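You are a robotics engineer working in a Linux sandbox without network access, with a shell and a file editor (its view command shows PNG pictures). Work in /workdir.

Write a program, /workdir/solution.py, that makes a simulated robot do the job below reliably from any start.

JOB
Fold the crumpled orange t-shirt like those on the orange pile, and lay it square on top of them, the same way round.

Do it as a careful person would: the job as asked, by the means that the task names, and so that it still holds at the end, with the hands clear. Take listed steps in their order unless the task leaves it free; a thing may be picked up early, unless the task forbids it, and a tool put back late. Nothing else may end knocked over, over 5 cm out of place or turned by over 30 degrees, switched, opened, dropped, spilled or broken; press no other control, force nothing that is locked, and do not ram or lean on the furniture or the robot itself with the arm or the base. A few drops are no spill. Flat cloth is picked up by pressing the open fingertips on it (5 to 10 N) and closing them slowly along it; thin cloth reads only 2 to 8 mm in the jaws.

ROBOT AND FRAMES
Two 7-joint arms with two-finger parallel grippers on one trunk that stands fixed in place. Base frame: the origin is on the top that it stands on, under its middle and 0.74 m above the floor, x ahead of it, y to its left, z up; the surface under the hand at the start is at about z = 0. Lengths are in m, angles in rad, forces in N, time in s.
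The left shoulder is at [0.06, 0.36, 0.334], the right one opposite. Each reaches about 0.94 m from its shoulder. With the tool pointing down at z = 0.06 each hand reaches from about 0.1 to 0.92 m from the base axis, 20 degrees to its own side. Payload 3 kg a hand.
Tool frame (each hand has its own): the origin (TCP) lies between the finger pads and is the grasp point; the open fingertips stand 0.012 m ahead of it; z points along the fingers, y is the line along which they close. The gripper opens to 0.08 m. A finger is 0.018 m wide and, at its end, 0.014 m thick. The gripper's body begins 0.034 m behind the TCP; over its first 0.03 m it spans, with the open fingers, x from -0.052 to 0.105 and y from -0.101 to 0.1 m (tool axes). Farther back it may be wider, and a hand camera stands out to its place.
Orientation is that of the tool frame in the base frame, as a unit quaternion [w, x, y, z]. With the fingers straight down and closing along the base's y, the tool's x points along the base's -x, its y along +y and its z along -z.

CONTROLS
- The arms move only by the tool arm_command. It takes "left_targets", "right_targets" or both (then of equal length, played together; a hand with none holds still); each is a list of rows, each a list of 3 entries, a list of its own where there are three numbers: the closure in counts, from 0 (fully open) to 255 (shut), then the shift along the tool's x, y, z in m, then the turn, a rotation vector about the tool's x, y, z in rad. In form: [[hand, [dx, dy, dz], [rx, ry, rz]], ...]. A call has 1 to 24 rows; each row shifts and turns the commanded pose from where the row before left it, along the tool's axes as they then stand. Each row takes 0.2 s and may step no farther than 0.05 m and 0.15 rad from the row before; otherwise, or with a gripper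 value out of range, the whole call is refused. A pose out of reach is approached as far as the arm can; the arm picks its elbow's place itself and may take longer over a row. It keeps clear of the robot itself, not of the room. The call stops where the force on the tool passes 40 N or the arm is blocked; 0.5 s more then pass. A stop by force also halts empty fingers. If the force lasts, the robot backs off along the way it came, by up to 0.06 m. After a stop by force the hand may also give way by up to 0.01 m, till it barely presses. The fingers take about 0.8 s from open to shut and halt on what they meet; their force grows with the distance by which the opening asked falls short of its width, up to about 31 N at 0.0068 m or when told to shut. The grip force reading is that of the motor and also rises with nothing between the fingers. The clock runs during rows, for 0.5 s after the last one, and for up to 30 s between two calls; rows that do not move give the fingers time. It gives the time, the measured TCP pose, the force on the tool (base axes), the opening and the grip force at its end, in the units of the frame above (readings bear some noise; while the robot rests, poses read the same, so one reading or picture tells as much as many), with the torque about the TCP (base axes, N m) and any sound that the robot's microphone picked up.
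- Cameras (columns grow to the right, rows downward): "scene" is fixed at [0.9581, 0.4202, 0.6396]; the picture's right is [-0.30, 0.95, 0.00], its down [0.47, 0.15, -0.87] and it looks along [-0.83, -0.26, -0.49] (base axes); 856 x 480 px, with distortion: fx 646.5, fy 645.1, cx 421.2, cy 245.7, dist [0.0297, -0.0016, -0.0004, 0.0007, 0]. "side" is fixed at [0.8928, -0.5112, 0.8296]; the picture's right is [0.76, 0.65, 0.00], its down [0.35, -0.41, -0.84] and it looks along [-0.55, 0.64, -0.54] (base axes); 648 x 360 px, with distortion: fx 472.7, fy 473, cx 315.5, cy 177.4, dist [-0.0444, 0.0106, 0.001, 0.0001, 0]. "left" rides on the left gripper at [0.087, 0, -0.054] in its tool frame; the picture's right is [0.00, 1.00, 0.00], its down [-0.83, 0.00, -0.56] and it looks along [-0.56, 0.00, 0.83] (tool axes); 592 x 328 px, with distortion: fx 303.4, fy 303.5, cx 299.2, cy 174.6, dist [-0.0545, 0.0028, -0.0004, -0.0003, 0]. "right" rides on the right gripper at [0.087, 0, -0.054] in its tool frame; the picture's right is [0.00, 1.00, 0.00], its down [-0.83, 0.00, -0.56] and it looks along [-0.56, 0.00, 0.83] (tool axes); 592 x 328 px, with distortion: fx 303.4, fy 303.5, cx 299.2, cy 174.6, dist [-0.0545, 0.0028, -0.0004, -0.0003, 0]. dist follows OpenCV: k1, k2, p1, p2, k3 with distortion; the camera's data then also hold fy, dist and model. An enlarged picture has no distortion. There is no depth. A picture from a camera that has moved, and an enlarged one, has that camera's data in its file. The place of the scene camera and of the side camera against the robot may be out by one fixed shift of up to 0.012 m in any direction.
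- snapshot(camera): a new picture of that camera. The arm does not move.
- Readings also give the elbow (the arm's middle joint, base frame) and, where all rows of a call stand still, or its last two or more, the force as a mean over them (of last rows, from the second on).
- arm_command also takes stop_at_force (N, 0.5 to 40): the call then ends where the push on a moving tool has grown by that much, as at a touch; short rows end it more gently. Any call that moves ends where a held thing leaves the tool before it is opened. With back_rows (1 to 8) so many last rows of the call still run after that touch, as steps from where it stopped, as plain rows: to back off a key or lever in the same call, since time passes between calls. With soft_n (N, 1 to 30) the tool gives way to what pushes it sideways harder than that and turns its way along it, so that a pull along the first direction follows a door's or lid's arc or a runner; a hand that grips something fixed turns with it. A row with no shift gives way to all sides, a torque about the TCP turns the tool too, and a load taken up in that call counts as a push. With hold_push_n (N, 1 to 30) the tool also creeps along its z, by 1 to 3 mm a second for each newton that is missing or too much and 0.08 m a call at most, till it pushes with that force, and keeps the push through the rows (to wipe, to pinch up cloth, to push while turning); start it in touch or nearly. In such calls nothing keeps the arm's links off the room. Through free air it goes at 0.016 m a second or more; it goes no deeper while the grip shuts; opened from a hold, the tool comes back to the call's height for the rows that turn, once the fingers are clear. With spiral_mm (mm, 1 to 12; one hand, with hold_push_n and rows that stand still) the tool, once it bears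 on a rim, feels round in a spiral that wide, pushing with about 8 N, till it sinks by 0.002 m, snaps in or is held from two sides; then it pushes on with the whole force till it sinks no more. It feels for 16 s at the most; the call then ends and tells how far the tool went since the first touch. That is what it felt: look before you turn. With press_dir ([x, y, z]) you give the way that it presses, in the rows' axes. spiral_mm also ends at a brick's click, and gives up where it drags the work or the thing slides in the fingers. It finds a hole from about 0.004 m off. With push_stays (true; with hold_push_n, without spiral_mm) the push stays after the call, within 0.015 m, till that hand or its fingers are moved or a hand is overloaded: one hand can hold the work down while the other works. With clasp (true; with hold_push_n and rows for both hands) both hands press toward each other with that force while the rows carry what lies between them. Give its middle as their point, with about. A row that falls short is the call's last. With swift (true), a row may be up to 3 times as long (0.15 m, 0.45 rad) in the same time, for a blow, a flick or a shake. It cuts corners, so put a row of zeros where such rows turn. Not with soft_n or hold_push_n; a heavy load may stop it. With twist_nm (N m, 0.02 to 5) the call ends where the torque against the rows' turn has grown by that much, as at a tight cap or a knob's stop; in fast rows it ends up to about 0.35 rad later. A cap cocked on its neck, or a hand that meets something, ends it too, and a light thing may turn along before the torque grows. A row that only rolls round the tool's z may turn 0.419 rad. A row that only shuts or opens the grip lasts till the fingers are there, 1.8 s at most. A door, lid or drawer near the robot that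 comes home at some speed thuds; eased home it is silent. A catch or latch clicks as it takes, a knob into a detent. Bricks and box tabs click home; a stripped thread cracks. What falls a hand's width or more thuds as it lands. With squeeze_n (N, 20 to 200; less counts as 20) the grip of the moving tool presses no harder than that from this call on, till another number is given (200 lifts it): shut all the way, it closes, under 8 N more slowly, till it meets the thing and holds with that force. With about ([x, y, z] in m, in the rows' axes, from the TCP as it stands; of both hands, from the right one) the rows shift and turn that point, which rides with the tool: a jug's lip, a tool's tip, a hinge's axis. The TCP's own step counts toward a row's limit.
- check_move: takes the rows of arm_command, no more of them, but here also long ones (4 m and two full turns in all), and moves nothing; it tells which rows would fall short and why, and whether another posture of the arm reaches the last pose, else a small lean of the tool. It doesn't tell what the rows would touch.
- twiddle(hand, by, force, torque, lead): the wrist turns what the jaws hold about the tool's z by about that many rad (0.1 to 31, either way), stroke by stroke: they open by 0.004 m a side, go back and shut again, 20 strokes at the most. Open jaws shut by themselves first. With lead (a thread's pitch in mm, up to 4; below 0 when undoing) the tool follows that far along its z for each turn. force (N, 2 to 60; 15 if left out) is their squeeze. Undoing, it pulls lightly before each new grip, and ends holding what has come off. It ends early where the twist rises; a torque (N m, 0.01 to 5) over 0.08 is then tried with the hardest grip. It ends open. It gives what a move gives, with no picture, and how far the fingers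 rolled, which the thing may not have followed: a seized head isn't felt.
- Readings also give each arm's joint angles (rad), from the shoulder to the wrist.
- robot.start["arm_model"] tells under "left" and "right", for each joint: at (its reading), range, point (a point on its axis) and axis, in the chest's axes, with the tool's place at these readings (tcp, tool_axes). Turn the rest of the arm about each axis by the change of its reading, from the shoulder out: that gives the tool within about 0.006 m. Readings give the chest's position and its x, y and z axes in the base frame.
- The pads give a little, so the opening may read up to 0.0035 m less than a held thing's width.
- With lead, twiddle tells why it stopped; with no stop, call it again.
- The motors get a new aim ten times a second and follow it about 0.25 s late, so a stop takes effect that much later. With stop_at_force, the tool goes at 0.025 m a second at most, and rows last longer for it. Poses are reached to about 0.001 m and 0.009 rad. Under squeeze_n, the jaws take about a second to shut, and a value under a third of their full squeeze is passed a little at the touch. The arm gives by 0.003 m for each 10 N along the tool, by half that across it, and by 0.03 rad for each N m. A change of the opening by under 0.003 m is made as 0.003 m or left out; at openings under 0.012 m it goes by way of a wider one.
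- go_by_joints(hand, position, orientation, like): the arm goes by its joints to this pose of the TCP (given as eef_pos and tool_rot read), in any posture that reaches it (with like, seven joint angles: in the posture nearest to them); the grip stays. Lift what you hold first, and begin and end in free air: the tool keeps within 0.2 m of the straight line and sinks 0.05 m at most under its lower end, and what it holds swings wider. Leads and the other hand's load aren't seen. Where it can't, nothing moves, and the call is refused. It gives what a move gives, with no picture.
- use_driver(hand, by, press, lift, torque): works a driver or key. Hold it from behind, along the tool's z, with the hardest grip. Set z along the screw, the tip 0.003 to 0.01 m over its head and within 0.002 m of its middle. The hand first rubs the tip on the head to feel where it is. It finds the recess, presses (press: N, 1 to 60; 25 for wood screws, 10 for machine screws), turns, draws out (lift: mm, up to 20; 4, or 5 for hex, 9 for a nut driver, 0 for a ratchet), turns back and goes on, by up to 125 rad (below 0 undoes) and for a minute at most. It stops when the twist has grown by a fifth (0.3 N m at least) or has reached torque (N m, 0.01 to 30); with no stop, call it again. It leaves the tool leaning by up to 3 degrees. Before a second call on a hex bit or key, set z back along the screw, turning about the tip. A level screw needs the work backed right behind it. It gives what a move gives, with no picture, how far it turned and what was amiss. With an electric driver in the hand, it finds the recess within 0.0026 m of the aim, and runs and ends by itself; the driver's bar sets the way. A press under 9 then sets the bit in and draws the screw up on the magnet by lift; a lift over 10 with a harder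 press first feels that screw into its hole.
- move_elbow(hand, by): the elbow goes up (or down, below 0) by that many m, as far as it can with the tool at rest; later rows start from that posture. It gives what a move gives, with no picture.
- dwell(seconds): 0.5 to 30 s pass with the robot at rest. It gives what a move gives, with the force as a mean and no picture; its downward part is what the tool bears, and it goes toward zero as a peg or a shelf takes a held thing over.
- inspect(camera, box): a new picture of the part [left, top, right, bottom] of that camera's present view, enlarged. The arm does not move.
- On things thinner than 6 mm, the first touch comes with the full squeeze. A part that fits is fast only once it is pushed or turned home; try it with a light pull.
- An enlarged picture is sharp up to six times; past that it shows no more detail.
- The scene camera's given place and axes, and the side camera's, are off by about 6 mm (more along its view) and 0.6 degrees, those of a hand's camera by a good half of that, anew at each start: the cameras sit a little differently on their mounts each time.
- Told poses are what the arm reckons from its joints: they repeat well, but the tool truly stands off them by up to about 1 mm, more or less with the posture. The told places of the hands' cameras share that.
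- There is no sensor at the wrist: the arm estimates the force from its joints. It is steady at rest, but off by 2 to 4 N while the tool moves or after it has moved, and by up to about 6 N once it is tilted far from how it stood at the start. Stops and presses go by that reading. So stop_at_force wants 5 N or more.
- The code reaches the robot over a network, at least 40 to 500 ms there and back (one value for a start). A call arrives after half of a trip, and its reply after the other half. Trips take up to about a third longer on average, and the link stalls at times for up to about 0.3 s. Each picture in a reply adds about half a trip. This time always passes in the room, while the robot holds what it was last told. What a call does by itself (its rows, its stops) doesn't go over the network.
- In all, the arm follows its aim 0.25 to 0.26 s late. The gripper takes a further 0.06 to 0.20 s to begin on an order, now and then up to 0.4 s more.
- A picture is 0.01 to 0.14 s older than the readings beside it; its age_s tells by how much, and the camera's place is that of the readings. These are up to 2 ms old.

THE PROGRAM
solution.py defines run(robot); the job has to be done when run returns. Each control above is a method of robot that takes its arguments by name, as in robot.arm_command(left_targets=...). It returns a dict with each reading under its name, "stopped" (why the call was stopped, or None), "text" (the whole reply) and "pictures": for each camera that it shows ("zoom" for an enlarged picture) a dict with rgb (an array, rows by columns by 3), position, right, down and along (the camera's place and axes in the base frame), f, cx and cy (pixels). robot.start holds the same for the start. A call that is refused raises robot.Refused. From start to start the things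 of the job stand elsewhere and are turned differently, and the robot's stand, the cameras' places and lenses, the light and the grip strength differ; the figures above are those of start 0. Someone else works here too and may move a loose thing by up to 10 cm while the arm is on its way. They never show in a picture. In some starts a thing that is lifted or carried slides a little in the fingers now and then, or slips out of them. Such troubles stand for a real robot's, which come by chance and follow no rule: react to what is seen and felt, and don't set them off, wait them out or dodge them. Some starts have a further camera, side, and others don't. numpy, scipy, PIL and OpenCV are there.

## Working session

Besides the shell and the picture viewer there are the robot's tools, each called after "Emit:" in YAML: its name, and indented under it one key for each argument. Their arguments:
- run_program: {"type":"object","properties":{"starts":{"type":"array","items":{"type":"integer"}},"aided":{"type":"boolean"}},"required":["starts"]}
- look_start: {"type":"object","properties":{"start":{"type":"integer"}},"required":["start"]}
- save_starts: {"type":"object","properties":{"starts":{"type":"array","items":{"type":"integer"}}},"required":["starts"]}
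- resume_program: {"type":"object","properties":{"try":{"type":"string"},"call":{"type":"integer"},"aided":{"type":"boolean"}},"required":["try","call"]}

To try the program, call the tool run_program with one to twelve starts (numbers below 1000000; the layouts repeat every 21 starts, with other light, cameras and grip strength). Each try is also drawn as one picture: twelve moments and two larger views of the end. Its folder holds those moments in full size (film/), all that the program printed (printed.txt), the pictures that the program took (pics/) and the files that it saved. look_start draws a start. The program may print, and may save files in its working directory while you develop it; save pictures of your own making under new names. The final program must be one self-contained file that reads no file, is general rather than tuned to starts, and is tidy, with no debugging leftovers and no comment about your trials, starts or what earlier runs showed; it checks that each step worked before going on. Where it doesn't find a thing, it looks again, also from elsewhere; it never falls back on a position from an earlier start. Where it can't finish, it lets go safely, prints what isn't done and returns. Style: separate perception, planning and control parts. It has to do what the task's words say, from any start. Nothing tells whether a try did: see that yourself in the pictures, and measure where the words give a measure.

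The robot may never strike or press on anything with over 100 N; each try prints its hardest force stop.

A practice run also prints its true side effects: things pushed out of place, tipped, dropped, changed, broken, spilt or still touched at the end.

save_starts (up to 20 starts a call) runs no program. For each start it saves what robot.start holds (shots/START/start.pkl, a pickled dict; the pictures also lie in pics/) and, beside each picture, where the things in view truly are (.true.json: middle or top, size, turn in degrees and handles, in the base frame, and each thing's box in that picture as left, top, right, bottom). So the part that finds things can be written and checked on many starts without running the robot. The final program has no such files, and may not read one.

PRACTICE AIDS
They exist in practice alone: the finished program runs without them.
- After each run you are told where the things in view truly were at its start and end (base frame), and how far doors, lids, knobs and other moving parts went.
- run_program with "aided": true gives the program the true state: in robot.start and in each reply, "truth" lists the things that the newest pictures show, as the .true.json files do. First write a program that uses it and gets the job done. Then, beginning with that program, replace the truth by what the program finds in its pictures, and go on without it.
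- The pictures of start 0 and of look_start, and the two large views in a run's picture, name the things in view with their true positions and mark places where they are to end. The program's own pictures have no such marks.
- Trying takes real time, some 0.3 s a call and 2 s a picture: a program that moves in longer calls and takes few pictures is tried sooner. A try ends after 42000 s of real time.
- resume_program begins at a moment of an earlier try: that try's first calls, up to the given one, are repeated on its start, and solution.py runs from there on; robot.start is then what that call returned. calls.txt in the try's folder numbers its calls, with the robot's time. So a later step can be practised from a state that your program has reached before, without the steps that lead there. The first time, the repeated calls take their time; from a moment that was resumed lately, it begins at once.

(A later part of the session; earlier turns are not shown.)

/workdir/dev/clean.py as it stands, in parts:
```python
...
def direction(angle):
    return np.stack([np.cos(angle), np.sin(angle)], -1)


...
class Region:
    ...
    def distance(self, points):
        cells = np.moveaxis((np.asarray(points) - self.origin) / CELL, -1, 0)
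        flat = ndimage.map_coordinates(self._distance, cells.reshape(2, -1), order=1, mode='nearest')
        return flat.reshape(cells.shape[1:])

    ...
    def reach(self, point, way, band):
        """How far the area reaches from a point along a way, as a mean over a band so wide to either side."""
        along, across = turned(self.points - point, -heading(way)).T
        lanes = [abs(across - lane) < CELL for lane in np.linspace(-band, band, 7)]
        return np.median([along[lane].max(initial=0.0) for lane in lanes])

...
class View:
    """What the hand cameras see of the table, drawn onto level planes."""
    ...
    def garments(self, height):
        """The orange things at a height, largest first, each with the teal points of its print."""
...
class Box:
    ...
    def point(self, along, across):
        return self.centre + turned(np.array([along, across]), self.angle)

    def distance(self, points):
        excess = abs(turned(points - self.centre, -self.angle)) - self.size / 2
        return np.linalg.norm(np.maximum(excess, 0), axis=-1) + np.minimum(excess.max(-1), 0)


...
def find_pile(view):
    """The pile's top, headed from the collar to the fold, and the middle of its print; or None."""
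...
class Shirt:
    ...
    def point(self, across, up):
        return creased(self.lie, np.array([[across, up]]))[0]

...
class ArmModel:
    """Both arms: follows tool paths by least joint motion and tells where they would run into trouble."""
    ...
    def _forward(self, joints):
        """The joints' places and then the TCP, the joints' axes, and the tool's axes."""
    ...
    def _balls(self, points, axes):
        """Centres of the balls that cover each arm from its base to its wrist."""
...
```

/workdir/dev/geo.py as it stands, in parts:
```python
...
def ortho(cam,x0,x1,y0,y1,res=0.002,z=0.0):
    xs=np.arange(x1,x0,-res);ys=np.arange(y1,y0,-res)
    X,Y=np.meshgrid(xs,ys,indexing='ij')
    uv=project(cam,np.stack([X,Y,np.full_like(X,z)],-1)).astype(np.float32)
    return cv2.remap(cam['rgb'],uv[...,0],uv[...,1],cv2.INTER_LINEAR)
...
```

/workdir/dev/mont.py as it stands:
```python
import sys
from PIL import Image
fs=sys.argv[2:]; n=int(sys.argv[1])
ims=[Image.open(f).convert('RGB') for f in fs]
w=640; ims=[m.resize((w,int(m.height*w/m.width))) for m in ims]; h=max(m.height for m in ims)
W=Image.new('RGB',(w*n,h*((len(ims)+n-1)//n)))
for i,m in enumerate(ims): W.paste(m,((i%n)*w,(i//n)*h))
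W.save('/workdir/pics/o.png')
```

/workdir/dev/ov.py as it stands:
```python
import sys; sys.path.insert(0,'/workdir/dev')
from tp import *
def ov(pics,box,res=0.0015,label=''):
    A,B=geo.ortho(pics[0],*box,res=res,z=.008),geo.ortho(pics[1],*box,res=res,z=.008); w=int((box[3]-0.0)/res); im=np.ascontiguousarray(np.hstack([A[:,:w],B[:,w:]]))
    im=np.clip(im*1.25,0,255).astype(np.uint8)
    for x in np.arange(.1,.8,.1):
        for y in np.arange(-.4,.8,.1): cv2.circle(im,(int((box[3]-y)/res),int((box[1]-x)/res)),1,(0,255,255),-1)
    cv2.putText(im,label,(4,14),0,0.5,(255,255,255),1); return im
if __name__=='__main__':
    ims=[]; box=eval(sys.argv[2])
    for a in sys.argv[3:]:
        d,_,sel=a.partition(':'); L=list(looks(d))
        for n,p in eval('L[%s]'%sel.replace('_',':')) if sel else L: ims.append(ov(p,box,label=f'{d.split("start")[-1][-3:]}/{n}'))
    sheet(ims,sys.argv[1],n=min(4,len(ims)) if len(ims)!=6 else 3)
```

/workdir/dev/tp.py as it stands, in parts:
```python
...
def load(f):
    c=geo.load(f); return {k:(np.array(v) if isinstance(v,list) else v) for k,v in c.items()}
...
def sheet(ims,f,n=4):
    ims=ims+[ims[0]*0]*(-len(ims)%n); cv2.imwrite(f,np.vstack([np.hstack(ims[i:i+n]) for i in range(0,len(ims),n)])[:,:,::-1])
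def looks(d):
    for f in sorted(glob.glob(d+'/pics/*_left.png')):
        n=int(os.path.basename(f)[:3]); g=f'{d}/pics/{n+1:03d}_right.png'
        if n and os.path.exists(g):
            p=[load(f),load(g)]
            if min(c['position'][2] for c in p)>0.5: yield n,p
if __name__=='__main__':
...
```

View /workdir/pics/o.png

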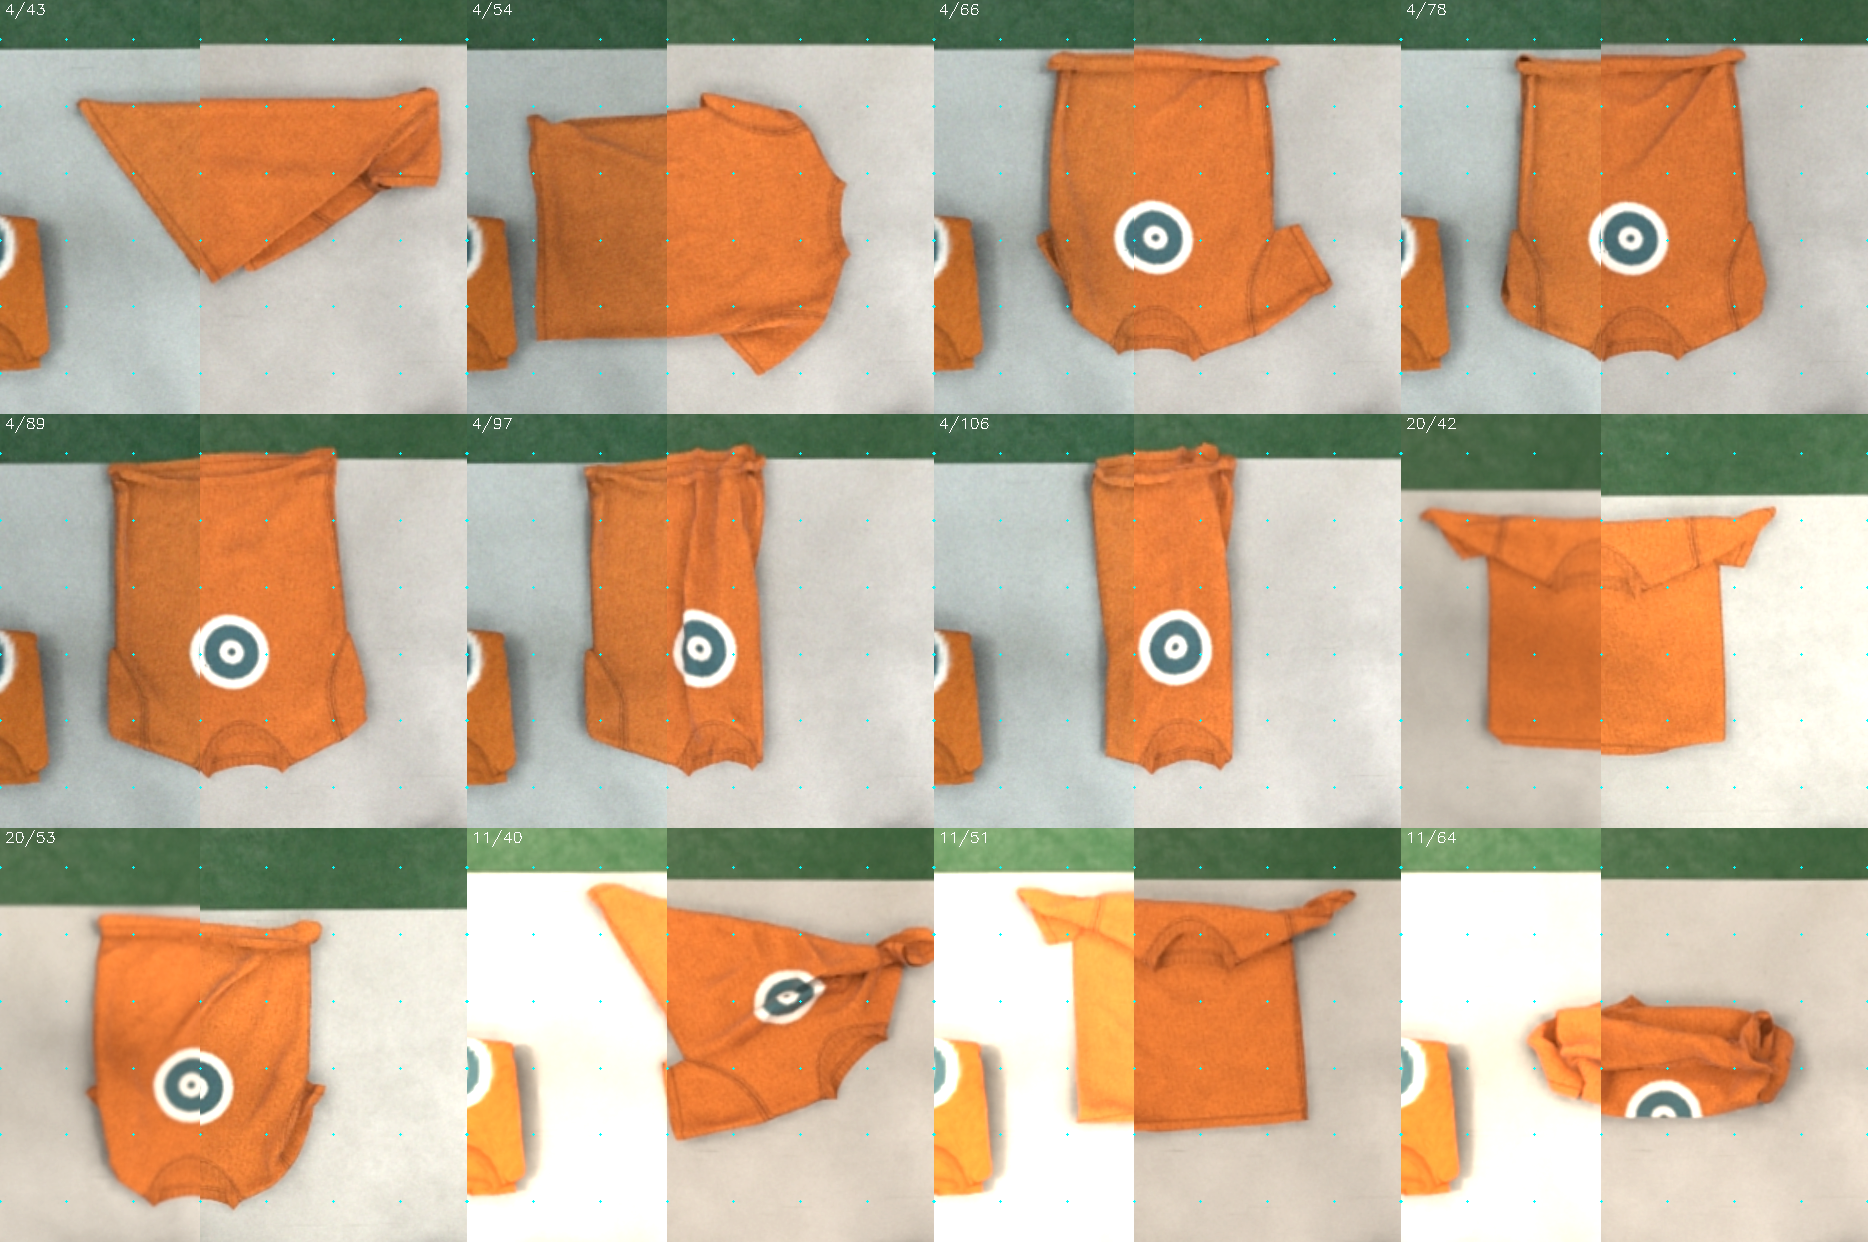

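```bash
cd /workdir; python3 dev/mont.py 3 runs/015_start4/pics/109_left.png runs/015_start4/pics/120_left.png runs/015_start4/pics/121_zoom.png; grep -n -B12 -A8 "SHORT" runs/015_start11/log.txt | cut -c1-250 | head -60; grep -A3 "SHORT" runs/015_start[24]/log.txt | grep -v own_corners | cut -c1-260
```

```text
133-        l p=[0.332, 0.068, 0.015] F=[-0.6, -3.5, 7.2] w=0.0043 q=[0.6, 0.4, 0.2, 2.6, -0.6, 0.1, 0.4]
134-        r p=[0.35, -0.237, 0.015] F=[-1.5, 2.7, 9.4] w=0.0047 q=[0.6, 0.3, -0.1, 2.9, 0.1, 0.1, -0.5]
135-        [{'top_z': 0.041, 'own_corners': [[0.334, -0.251, 0.017], [0.316, 0.085, 0.006], [0.632, 0.19, 0.013], [0.659, -0.312, 0.003]], 'neck': [0.56, -0.079, 0.006]}] cpu 0.2
136-   _send 8 rows t=125.1 real=3517 ok {}
137-        l p=[0.322, 0.083, 0.522] F=[0.0, -1.2, -0.1] w=0.0043 q=[0.3, -0.6, 0.4, 2.1, 0.2, 1.6, -1.0]
138-        r p=[0.32, -0.188, 0.522] F=[-0.3, 0.0, -1.8] w=0.0047 q=[0.8, -0.8, -0.1, 2.3, -0.1, 1.6, -0.9]
139-        [{'top_z': 0.527, 'own_corners': [[0.318, -0.209, 0.522], [0.321, 0.106, 0.512], [0.278, 0.073, 0.145], [0.301, -0.218, 0.148]], 'neck': [0.337, -0.053, 0.069]}] cpu 0.1
140-   _send 1 rows t=126.6 real=3575 ok {'stop_at_force': 5}
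141-        l p=[0.321, 0.102, 0.522] F=[-0.2, -4.6, -0.9] w=0.0043 q=[0.3, -0.6, 0.3, 2.1, 0.2, 1.6, -1.0]
142-        r p=[0.319, -0.207, 0.522] F=[-0.7, 1.8, -2.3] w=0.0047 q=[0.8, -0.8, -0.1, 2.3, -0.1, 1.7, -0.9]
143-        [{'top_z': 0.528, 'own_corners': [[0.318, -0.228, 0.523], [0.321, 0.125, 0.513], [0.298, 0.122, 0.142], [0.307, -0.214, 0.147]], 'neck': [0.336, -0.056, 0.074]}] cpu 0.1
144-   stretch short by 0.000 cpu 0.1
145:   _send 19 rows t=128.5 real=3635 SHORT stopped in row 6 (left hand): the arm was blocked (upper arm on something outside); the co {}
146-        l p=[0.172, 0.101, 0.485] F=[-1.0, -3.1, -0.9] w=0.0043 q=[0.4, -1.0, 0.4, 2.4, 0.3, 1.7, -0.8]
147-        r p=[0.169, -0.207, 0.484] F=[-0.5, 3.4, -2.7] w=0.0047 q=[0.8, -1.2, 0.1, 2.5, 0.1, 1.8, -0.7]
148-        [{'top_z': 0.491, 'own_corners': [[0.167, -0.228, 0.485], [0.17, 0.125, 0.476], [0.106, 0.126, 0.111], [0.145, -0.222, 0.107]], 'neck': [0.132, -0.045, 0.037]}] cpu 0.1
149-   fit ok cost 0.0 worst [0.0, 0.0, 0.0, 0.0, 0.0, 0.0, 0.0, 0.0] at leg 2.0 cpu 0.1
150-   _send 15 rows t=132.3 real=3754 ok {}
151-        l p=[0.421, 0.07, 0.07] F=[-1.3, -3.4, -0.6] w=0.0043 q=[0.3, 0.3, 0.3, 2.5, -0.3, 0.3, -0.6]
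152-        r p=[0.419, -0.238, 0.071] F=[-1.1, 1.3, -1.7] w=0.0047 q=[0.8, 0.2, -0.4, 2.8, 0.2, 0.2, -1.3]
153-        [{'top_z': 0.076, 'own_corners': [[0.417, -0.26, 0.072], [0.419, 0.093, 0.061], [0.423, 0.064, 0.001], [0.403, -0.247, 0.001]], 'neck': [0.481, -0.082, 0.001]}] cpu 0.1
--
180-   spread {'left': [0.371, -0.165]} 0.55 [[0.26, -0.11], [0.61, -0.11]] cpu 0.0
181-   fit ok cost 0.9 worst [0.0, 0.2, 0.0, 0.0, 0.0, 0.0, 0.0, 0.2] at leg 8.8 cpu 3.1
182-   _send 10 rows t=159.9 real=4242 ok {}
183-        l p=[0.373, -0.165, 0.02] F=[0.8, -0.5, -0.1] w=0.0402 q=[0.9, 0.7, 0.1, 1.9, -0.2, 0.5, -0.6]
184-        [{'top_z': 0.281, 'own_corners': [[0.444, -0.354, 0.002], [0.356, -0.14, 0.004], [0.466, -0.197, 0.005], [0.424, -0.483, 0.245]], 'neck': [0.466, -0.455, 0.077]}] cpu 0.1
185-   _send 5 rows t=166.4 real=4385 ok {'hold_push_n': 7}
186-        l p=[0.374, -0.166, 0.015] F=[-0.4, 0.0, 6.6] w=0.0031 q=[0.9, 0.7, 0.1, 1.9, -0.2, 0.5, -0.6]
187-        [{'top_z': 0.281, 'own_corners': [[0.444, -0.354, 0.002], [0.368, -0.144, 0.007], [0.466, -0.196, 0.004], [0.424, -0.483, 0.245]], 'neck': [0.466, -0.455, 0.077]}] cpu 0.1
188-   _send 13 rows t=170.4 real=4487 ok {}
189-        l p=[0.319, 0.073, 0.366] F=[0.5, -0.5, -0.2] w=0.0031 q=[0.4, -0.6, 0.3, 2.5, 0.3, 1.2, -0.9]
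190-        r p=[0.32, -0.28, 0.368] F=[-1.6, 1.3, -1.6] w=0.0043 q=[-0.1, -1.0, 0.3, 2.7, 0.2, 1.4, 1.7]
191-        [{'top_z': 0.382, 'own_corners': [[0.316, -0.109, 0.081], [0.317, 0.092, 0.335], [0.341, -0.065, 0.006], [0.319, -0.303, 0.338]], 'neck': [0.279, -0.282, 0.173]}] cpu 0.1
192:   _send 3 rows t=174.7 real=4597 SHORT stopped in row 3 (left hand): the force on the tool changed by as much as was asked; the c {'stop_at_force': 5}
193-        l p=[0.319, 0.15, 0.366] F=[0.4, -4.3, -0.2] w=0.0031 q=[0.4, -0.7, 0.2, 2.6, 0.3, 1.2, -1.0]
194-        r p=[0.32, -0.357, 0.368] F=[-1.0, 2.4, -2.0] w=0.0043 q=[-0.2, -1.0, 0.2, 2.8, 0.1, 1.4, 1.5]
195-        [{'top_z': 0.381, 'own_corners': [[0.301, -0.104, 0.15], [0.319, 0.161, 0.334], [0.347, -0.046, 0.071], [0.318, -0.373, 0.337]], 'neck': [0.304, -0.305, 0.186]}] cpu 0.1
196-   stretch short by 0.058 cpu 0.1
197-   _send 24 rows t=180.7 real=4730 ok {}
198-        l p=[0.58, 0.143, 0.044] F=[0.4, -0.9, -0.2] w=0.0031 q=[0.2, 0.6, 0.2, 2.0, -0.0, 0.8, -1.4]
199-        r p=[0.581, -0.35, 0.045] F=[0.2, 0.4, -1.0] w=0.0043 q=[2.4, -0.7, -2.4, 2.1, -0.7, 0.9, 0.3]
200-        [{'top_z': 0.054, 'own_corners': [[0.353, -0.092, 0.012], [0.565, 0.163, 0.023], [0.307, -0.043, 0.001], [0.594, -0.341, 0.011]], 'neck': [0.437, -0.293, 0.002]}] cpu 0.1
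runs/015_start2/log.txt:   _send 4 rows t=68.9 real=1768 SHORT stopped in row 4 (left hand): the force on the tool changed by as much as was asked; the c {'stop_at_force': 5}
runs/015_start2/log.txt-        l p=[0.318, 0.273, 0.367] F=[1.6, -4.7, 2.0] w=0.0041 q=[0.6, -1.0, -0.2, 2.8, -0.2, 1.4, -1.0]
runs/015_start2/log.txt-        r p=[0.321, -0.272, 0.368] F=[-0.5, 4.1, -1.5] w=0.0032 q=[0.7, -1.0, -0.3, 2.7, -0.3, 1.4, -1.0]
--
runs/015_start2/log.txt:   _send 5 rows t=163.8 real=4379 SHORT stopped in row 5 (right hand): the force on the tool passed its limit at 40 N (the reading {'hold_push_n': 7}
runs/015_start2/log.txt-        l p=[0.325, 0.098, 0.016] F=[1.2, 0.5, 2.8] w=0.0148 q=[0.8, 0.4, -0.0, 2.7, 0.1, 0.1, 0.1]
runs/015_start2/log.txt-        r p=[0.601, -0.247, 0.013] F=[-1.7, 1.3, 1.7] w=0.0302 q=[0.3, 0.6, -0.1, 2.2, 0.1, 0.4, -1.5]
--
runs/015_start4/log.txt:   _send 5 rows t=70.0 real=1711 SHORT stopped in row 5 (left hand): the force on the tool passed its limit at 40 N (the readings {'hold_push_n': 7}
runs/015_start4/log.txt-        l p=[0.368, -0.147, 0.012] F=[-0.8, -0.2, 1.0] w=0.0031 q=[0.7, 0.7, 0.3, 2.0, -0.4, 0.5, -0.2]
runs/015_start4/log.txt-   _send 16 rows t=74.9 real=1786 ok {}
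```

View /workdir/pics/o.png

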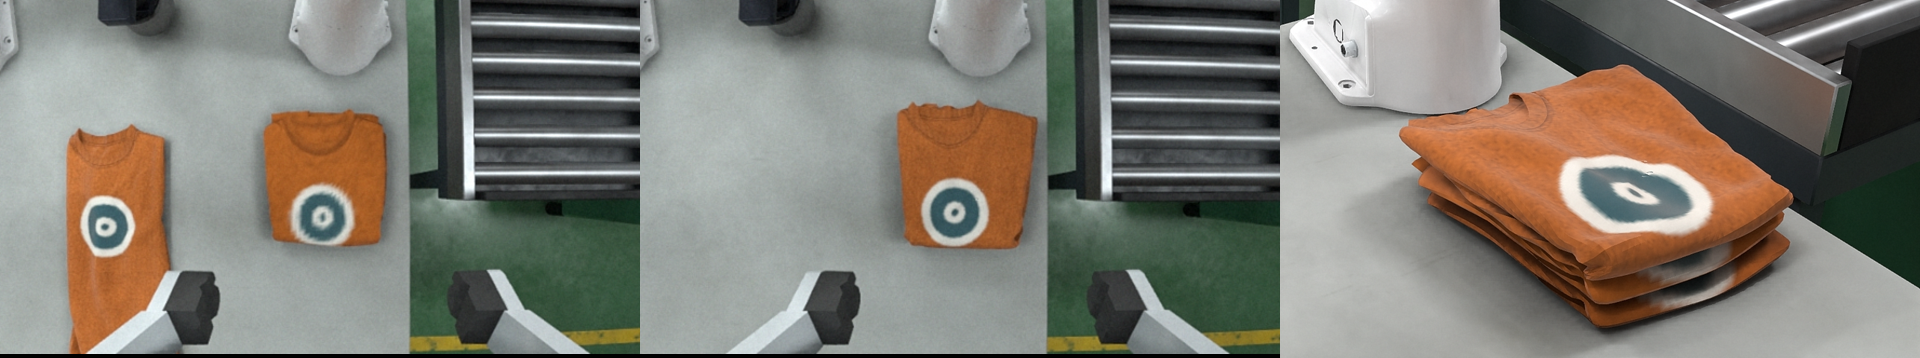

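View /workdir/runs/015_start11/film.png

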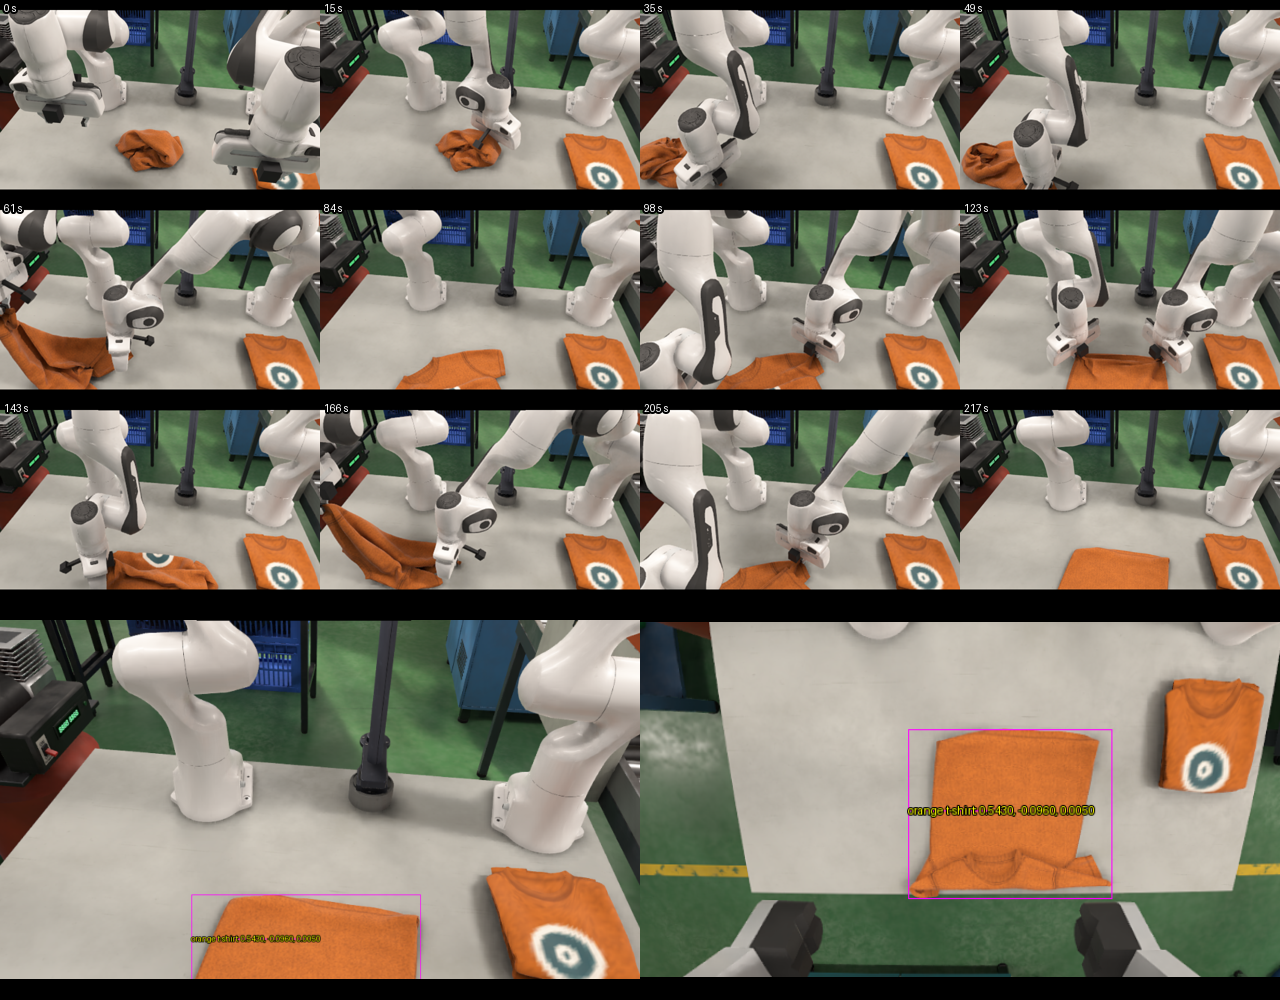

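```bash
cd /workdir; tail -42 runs/015_start4/log.txt | cut -c1-220; cat > dev/k11.py <<'E'
import sys,pickle,glob; sys.path.insert(0,'/workdir/dev')
exec(open('/workdir/dev/clean.py').read())
st=pickle.load(open('/workdir/shots/11/start.pkl','rb')); m=ArmModel(st)
for q in ([0.4,-1.0,0.4,2.4,0.3,1.7,-0.8],[0.3,-0.6,0.3,2.1,0.2,1.6,-1.0],[0.4,-1.0,0,2.4,0.3,1.7,-0.8]):
    P,A,_=m._forward(np.array([q,q])); B=m._balls(P,A)[0]; print(P[0,-1].round(2),'elbow',P[0,3].round(3)); print((B+np.outer(m.ARM_RADII,[0,1,0]))[4:9].round(3).tolist())
print([ (t['name'],t.get('middle'),t.get('size')) for t in __import__('json').load(open(glob.glob('/workdir/shots/11/pics/*scene.true.json')[0]))] if glob.glob('/workdir/shots/11/pics/*scene.true.json') else '')
E
python3 dev/k11.py; sed -n 122,128p runs/015_start11/log.txt | cut -c1-200
```

```text
        [{'top_z': 0.031, 'own_corners': [[0.687, -0.127, 0.002], [0.689, 0.019, 0.002], [0.308, -0.098, 0.009], [0.354, -0.016, 0.001]], 'neck': [0.238, -0.079, 0.002]}] cpu 0.1
   tuck middle [0.406, -0.058] up [-0.999, -0.04] cpu 1.7
>> survey t=243.3
   pile [0.323, 0.334] -0.0 [0.226, 0.196] print [0.389, 0.328]
   survey area 0.50 cpu 0.8
   tuck_sides strip [0.469, -0.046] -180.0 [0.462, 0.191] out 0.012 widths [[108, 96], [102, 90], [92, 94], [86, 96], [88, 96]] cpu 6.8
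>> place t=243.3
   fit ok cost 0.0 worst [0.0, 0.0, 0.0, 0.0, 0.0, 0.0, 0.0, 0.0] at leg 1.0 cpu 0.1
   _send 2 rows t=246.2 real=5061 ok {}
        l p=[0.381, 0.334, 0.496] F=[1.7, 0.5, 1.0] w=0.0799 q=[0.0, -0.3, 0.0, 2.0, 0.0, 2.1, 0.1]
        r p=[0.366, -0.199, 0.638] F=[0.6, -0.8, 0.3] w=0.0796 q=[0.4, -0.3, -0.0, 1.5, 0.2, 2.2, 0.5]
        [{'top_z': 0.031, 'own_corners': [[0.687, -0.127, 0.002], [0.689, 0.019, 0.002], [0.308, -0.098, 0.009], [0.354, -0.016, 0.001]], 'neck': [0.238, -0.079, 0.002]}] cpu 0.0
   pile [0.321, 0.334] -0.0 [0.226, 0.204] print [0.386, 0.329]
   onto_pile {'left': [0.462, 0.026], 'right': [0.462, -0.118]} [0.0, 0.0] cpu 0.0
   fit ok cost 0.8 worst [0.0, 0.0, 0.1, 0.2, 0.0, 0.0, 0.0, 0.2] at leg 15.5 cpu 0.8
   _send 9 rows t=250.5 real=5108 ok {}
        l p=[0.461, 0.025, 0.02] F=[-0.5, -0.7, 0.2] w=0.0799 q=[0.4, 0.5, 0.3, 2.3, 0.2, 0.1, -1.1]
        r p=[0.462, -0.119, 0.021] F=[-0.6, 1.0, 0.7] w=0.0796 q=[0.5, 0.5, 0.1, 2.5, 0.7, 0.2, -1.8]
        [{'top_z': 0.031, 'own_corners': [[0.687, -0.127, 0.002], [0.689, 0.019, 0.002], [0.309, -0.098, 0.009], [0.354, -0.016, 0.001]], 'neck': [0.238, -0.08, 0.002]}] cpu 0.0
   _send 5 rows t=254.2 real=5294 ok {'hold_push_n': 10}
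        l p=[0.463, 0.023, 0.016] F=[0.0, 0.7, 8.4] w=0.0068 q=[0.4, 0.6, 0.2, 2.3, 0.2, 0.1, -1.1]
        r p=[0.463, -0.118, 0.018] F=[-0.7, -1.1, 10.4] w=0.0083 q=[0.5, 0.5, 0.1, 2.4, 0.7, 0.2, -1.7]
        [{'top_z': 0.04, 'own_corners': [[0.656, -0.133, 0.002], [0.658, 0.023, 0.002], [0.338, -0.098, 0.009], [0.38, -0.014, 0.001]], 'neck': [0.267, -0.081, 0.002]}] cpu 0.1
   _send 9 rows t=256.7 real=5428 ok {}
        l p=[0.463, 0.029, 0.32] F=[-1.4, -0.9, -1.1] w=0.0067 q=[0.4, -0.1, 0.3, 2.3, 0.3, 0.9, -1.0]
        r p=[0.461, -0.12, 0.322] F=[0.2, 0.4, 0.4] w=0.0072 q=[0.5, -0.3, -0.0, 2.4, 0.2, 0.9, -1.2]
        [{'top_z': 0.339, 'own_corners': [[0.465, -0.119, 0.099], [0.473, 0.022, 0.106], [0.461, -0.059, 0.141], [0.477, -0.037, 0.182]], 'neck': [0.445, -0.085, 0.109]}] cpu 0.1
   _send 24 rows t=262.4 real=5721 ok {}
        l p=[0.267, 0.408, 0.198] F=[-1.1, -0.5, 1.1] w=0.0067 q=[0.0, -0.5, -0.3, 2.9, -0.1, 1.2, -1.7]
        r p=[0.268, 0.26, 0.199] F=[0.8, 1.8, 0.2] w=0.0070 q=[0.9, 0.5, 0.3, 1.8, 0.5, 1.0, -0.8]
        [{'top_z': 0.215, 'own_corners': [[0.175, 0.269, 0.009], [0.183, 0.41, 0.019], [0.204, 0.333, 0.046], [0.244, 0.347, 0.064]], 'neck': [0.173, 0.302, 0.013]}] cpu 0.3
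   _send 7 rows t=265.4 real=5832 ok {}
        l p=[0.411, 0.408, 0.07] F=[-1.7, -0.8, 2.4] w=0.0067 q=[-0.3, 0.2, 0.2, 2.7, -0.3, 0.6, -1.3]
        r p=[0.411, 0.26, 0.072] F=[0.5, 0.9, 0.7] w=0.0070 q=[0.9, 0.9, 0.2, 1.5, 0.3, 0.8, -0.9]
        [{'top_z': 0.086, 'own_corners': [[0.201, 0.258, 0.056], [0.216, 0.418, 0.052], [0.241, 0.335, 0.047], [0.287, 0.349, 0.046]], 'neck': [0.206, 0.301, 0.053]}] cpu 0.1
   _send 14 rows t=276.3 real=6132 ok {}
        l p=[0.381, 0.335, 0.495] F=[0.7, 1.1, 1.2] w=0.0797 q=[-2.2, 0.4, 2.4, 2.0, -0.1, 2.1, 0.3]
        r p=[0.364, -0.2, 0.636] F=[2.0, 0.4, -0.3] w=0.0799 q=[0.8, -0.3, -0.3, 1.6, 0.1, 2.2, 0.6]
        [{'top_z': 0.074, 'own_corners': [[0.2, 0.258, 0.056], [0.216, 0.418, 0.052], [0.241, 0.335, 0.047], [0.286, 0.349, 0.046]], 'neck': [0.206, 0.301, 0.052]}] cpu 0.2
   TOP edges out (near, right, far, left) [0.012, 0.006, 0.0, 0.016] print [-0.009, -0.009] 0.003812
   check None
zoom failed 381 is not a number from 0 to 360
[0.19 0.12 0.49] elbow [-0.16   0.418  0.569]
[[-0.026, 0.461, 0.394], [-0.111, 0.498, 0.453], [-0.185, 0.529, 0.505], [-0.187, 0.44, 0.552], [-0.132, 0.516, 0.585]]
[0.33 0.1  0.53] elbow [-0.055  0.37   0.639]
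[[0.0, 0.444, 0.425], [-0.059, 0.462, 0.516], [-0.11, 0.478, 0.595], [-0.081, 0.388, 0.631], [-0.03, 0.472, 0.648]]
[0.25 0.21 0.53] elbow [-0.144  0.446  0.574]
[[-0.026, 0.461, 0.394], [-0.111, 0.498, 0.453], [-0.185, 0.529, 0.505], [-0.163, 0.46, 0.574], [-0.124, 0.552, 0.574]]
   pile [0.32, 0.322] -0.0 [0.224, 0.196] print [0.387, 0.316]
   survey area 0.67 cpu 0.7
   __init__ area 0.67 open 0 misfit 5.3 uneven 98 left -1 teal 0.0000 lie [0.32, -0.09, 4.76, 1.52, 0.33, 0.05, -0.0, -0.01] [('h', 1, [0.336, -0.254], 1.3), ('h', -1, [0.318, 0.086], 0.3), ('s', 1, [
>> lay_again t=109.9
   spread {'left': [0.332, 0.069], 'right': [0.35, -0.237]} 0.312 [[0.16, -0.05], [0.66, -0.05]] cpu 0.0
   fit ok cost 0.4 worst [0.0, 0.0, 0.0, 0.0, 0.0, 0.0, 0.0, 0.0] at leg 3.0 cpu 0.8
   _send 9 rows t=116.2 real=3144 ok {}Traceback (most recent call last):
  File "/workdir/dev/k11.py", line 6, in <module>
    print([ (t['name'],t.get('middle'),t.get('size')) for t in __import__('json').load(open(glob.glob('/workdir/shots/11/pics/*scene.true.json')[0]))] if glob.glob('/workdir/shots/11/pics/*scene.true.json') else '')
             ~^^^^^^^^
TypeError: string indices must be integers, not 'str'
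```

```bash
cd /workdir; python3 dev/ov.py pics/o.png "(.14,.76,-.38,.32)" runs/015_start2:1_8 runs/015_start20:6_9 runs/015_start1:6_9 runs/015_start11:4_6
```

```text
(no output)
```

View /workdir/pics/o.png

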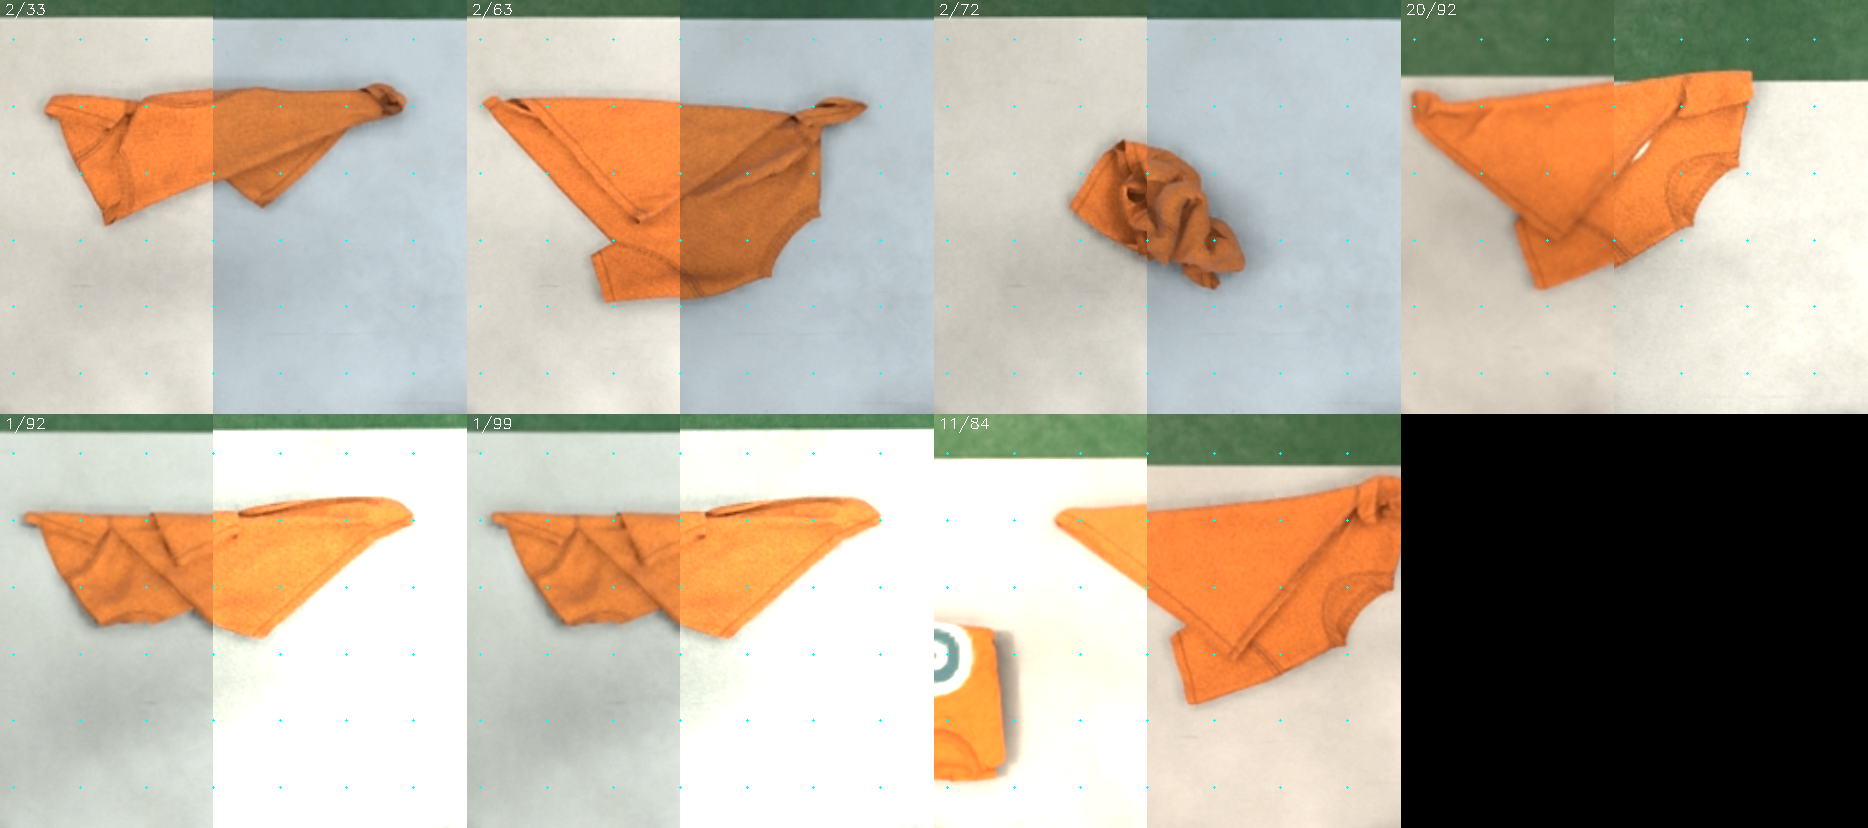

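```bash
cd /workdir; cat > dev/pk.py <<'E'
"""top views of the pile before / after placing: pk.py run dirs"""
import sys; sys.path.insert(0,'/workdir/dev')
from tp import *
ims=[]
for d in sys.argv[1:]:
    tops=[c for c in map(load,sorted(glob.glob(d+'/pics/*_left.png'))) if c['along'][2]<-.99 and abs(c['position'][2]-.59)<.05]
    pile=None
    for c in tops:
        v=View([c]); r=find_pile(v)
        if pile is None or c is not tops[-1] and r and abs(r[0].size-pile[0].size).max()<.006 and abs(r[0].centre-pile[0].centre).max()<.004: pile=r or pile; 
        if pile is None or (r is pile and c is not tops[-1] or len(tops)==1): continue
        b=pile[0]; box=(b.centre[0]-.16,b.centre[0]+.16,b.centre[1]-.16,b.centre[1]+.16); res=.0008
        im=np.ascontiguousarray(np.clip(geo.ortho(c,*box,res=res,z=.058)*1.2,0,255).astype(np.uint8)); P=lambda p:(int((box[3]-p[1])/res),int((box[1]-p[0])/res))
        for m,col in((0,(0,255,255)),(.025,(255,0,255))): cv2.polylines(im,[np.array([P(b.point(a*(b.size[0]/2+m),g*(b.size[1]/2+m))) for a,g in((1,1),(1,-1),(-1,-1),(-1,1))])],True,col,1)
        for region,teal in v.garments(.058):
            if region.distance(b.centre)<0:
                W=[[int(1e3*region.reach(b.point(x,0),direction(b.angle+g*np.pi/2),.005)) for x in(-.09,-.05,0,.05,.09)] for g in(1,-1)]
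                L=[[int(1e3*region.reach(b.point(0,y),direction(b.angle+g),.005)) for y in(.08,.05,0,-.05,-.08)] for g in(np.pi,0)]
                print(d[-11:],'pile',b.centre.round(3),b.size.round(3),'left',W[0],'right',W[1],'near',L[0],'far',L[1])
        cv2.putText(im,d.split('/')[-1],(4,14),0,.5,(255,255,255),1); ims.append(im)
sheet(ims,'/workdir/pics/o.png',n=min(4,len(ims)))
E
python3 dev/pk.py runs/015_start4
```

```text
/015_start4 pile [0.321 0.334] [0.226 0.204] left [118, 111, 107, 99, 93] right [107, 105, 99, 95, 93] near [106, 112, 112, 119, 119] far [110, 112, 112, 110, 108]
```

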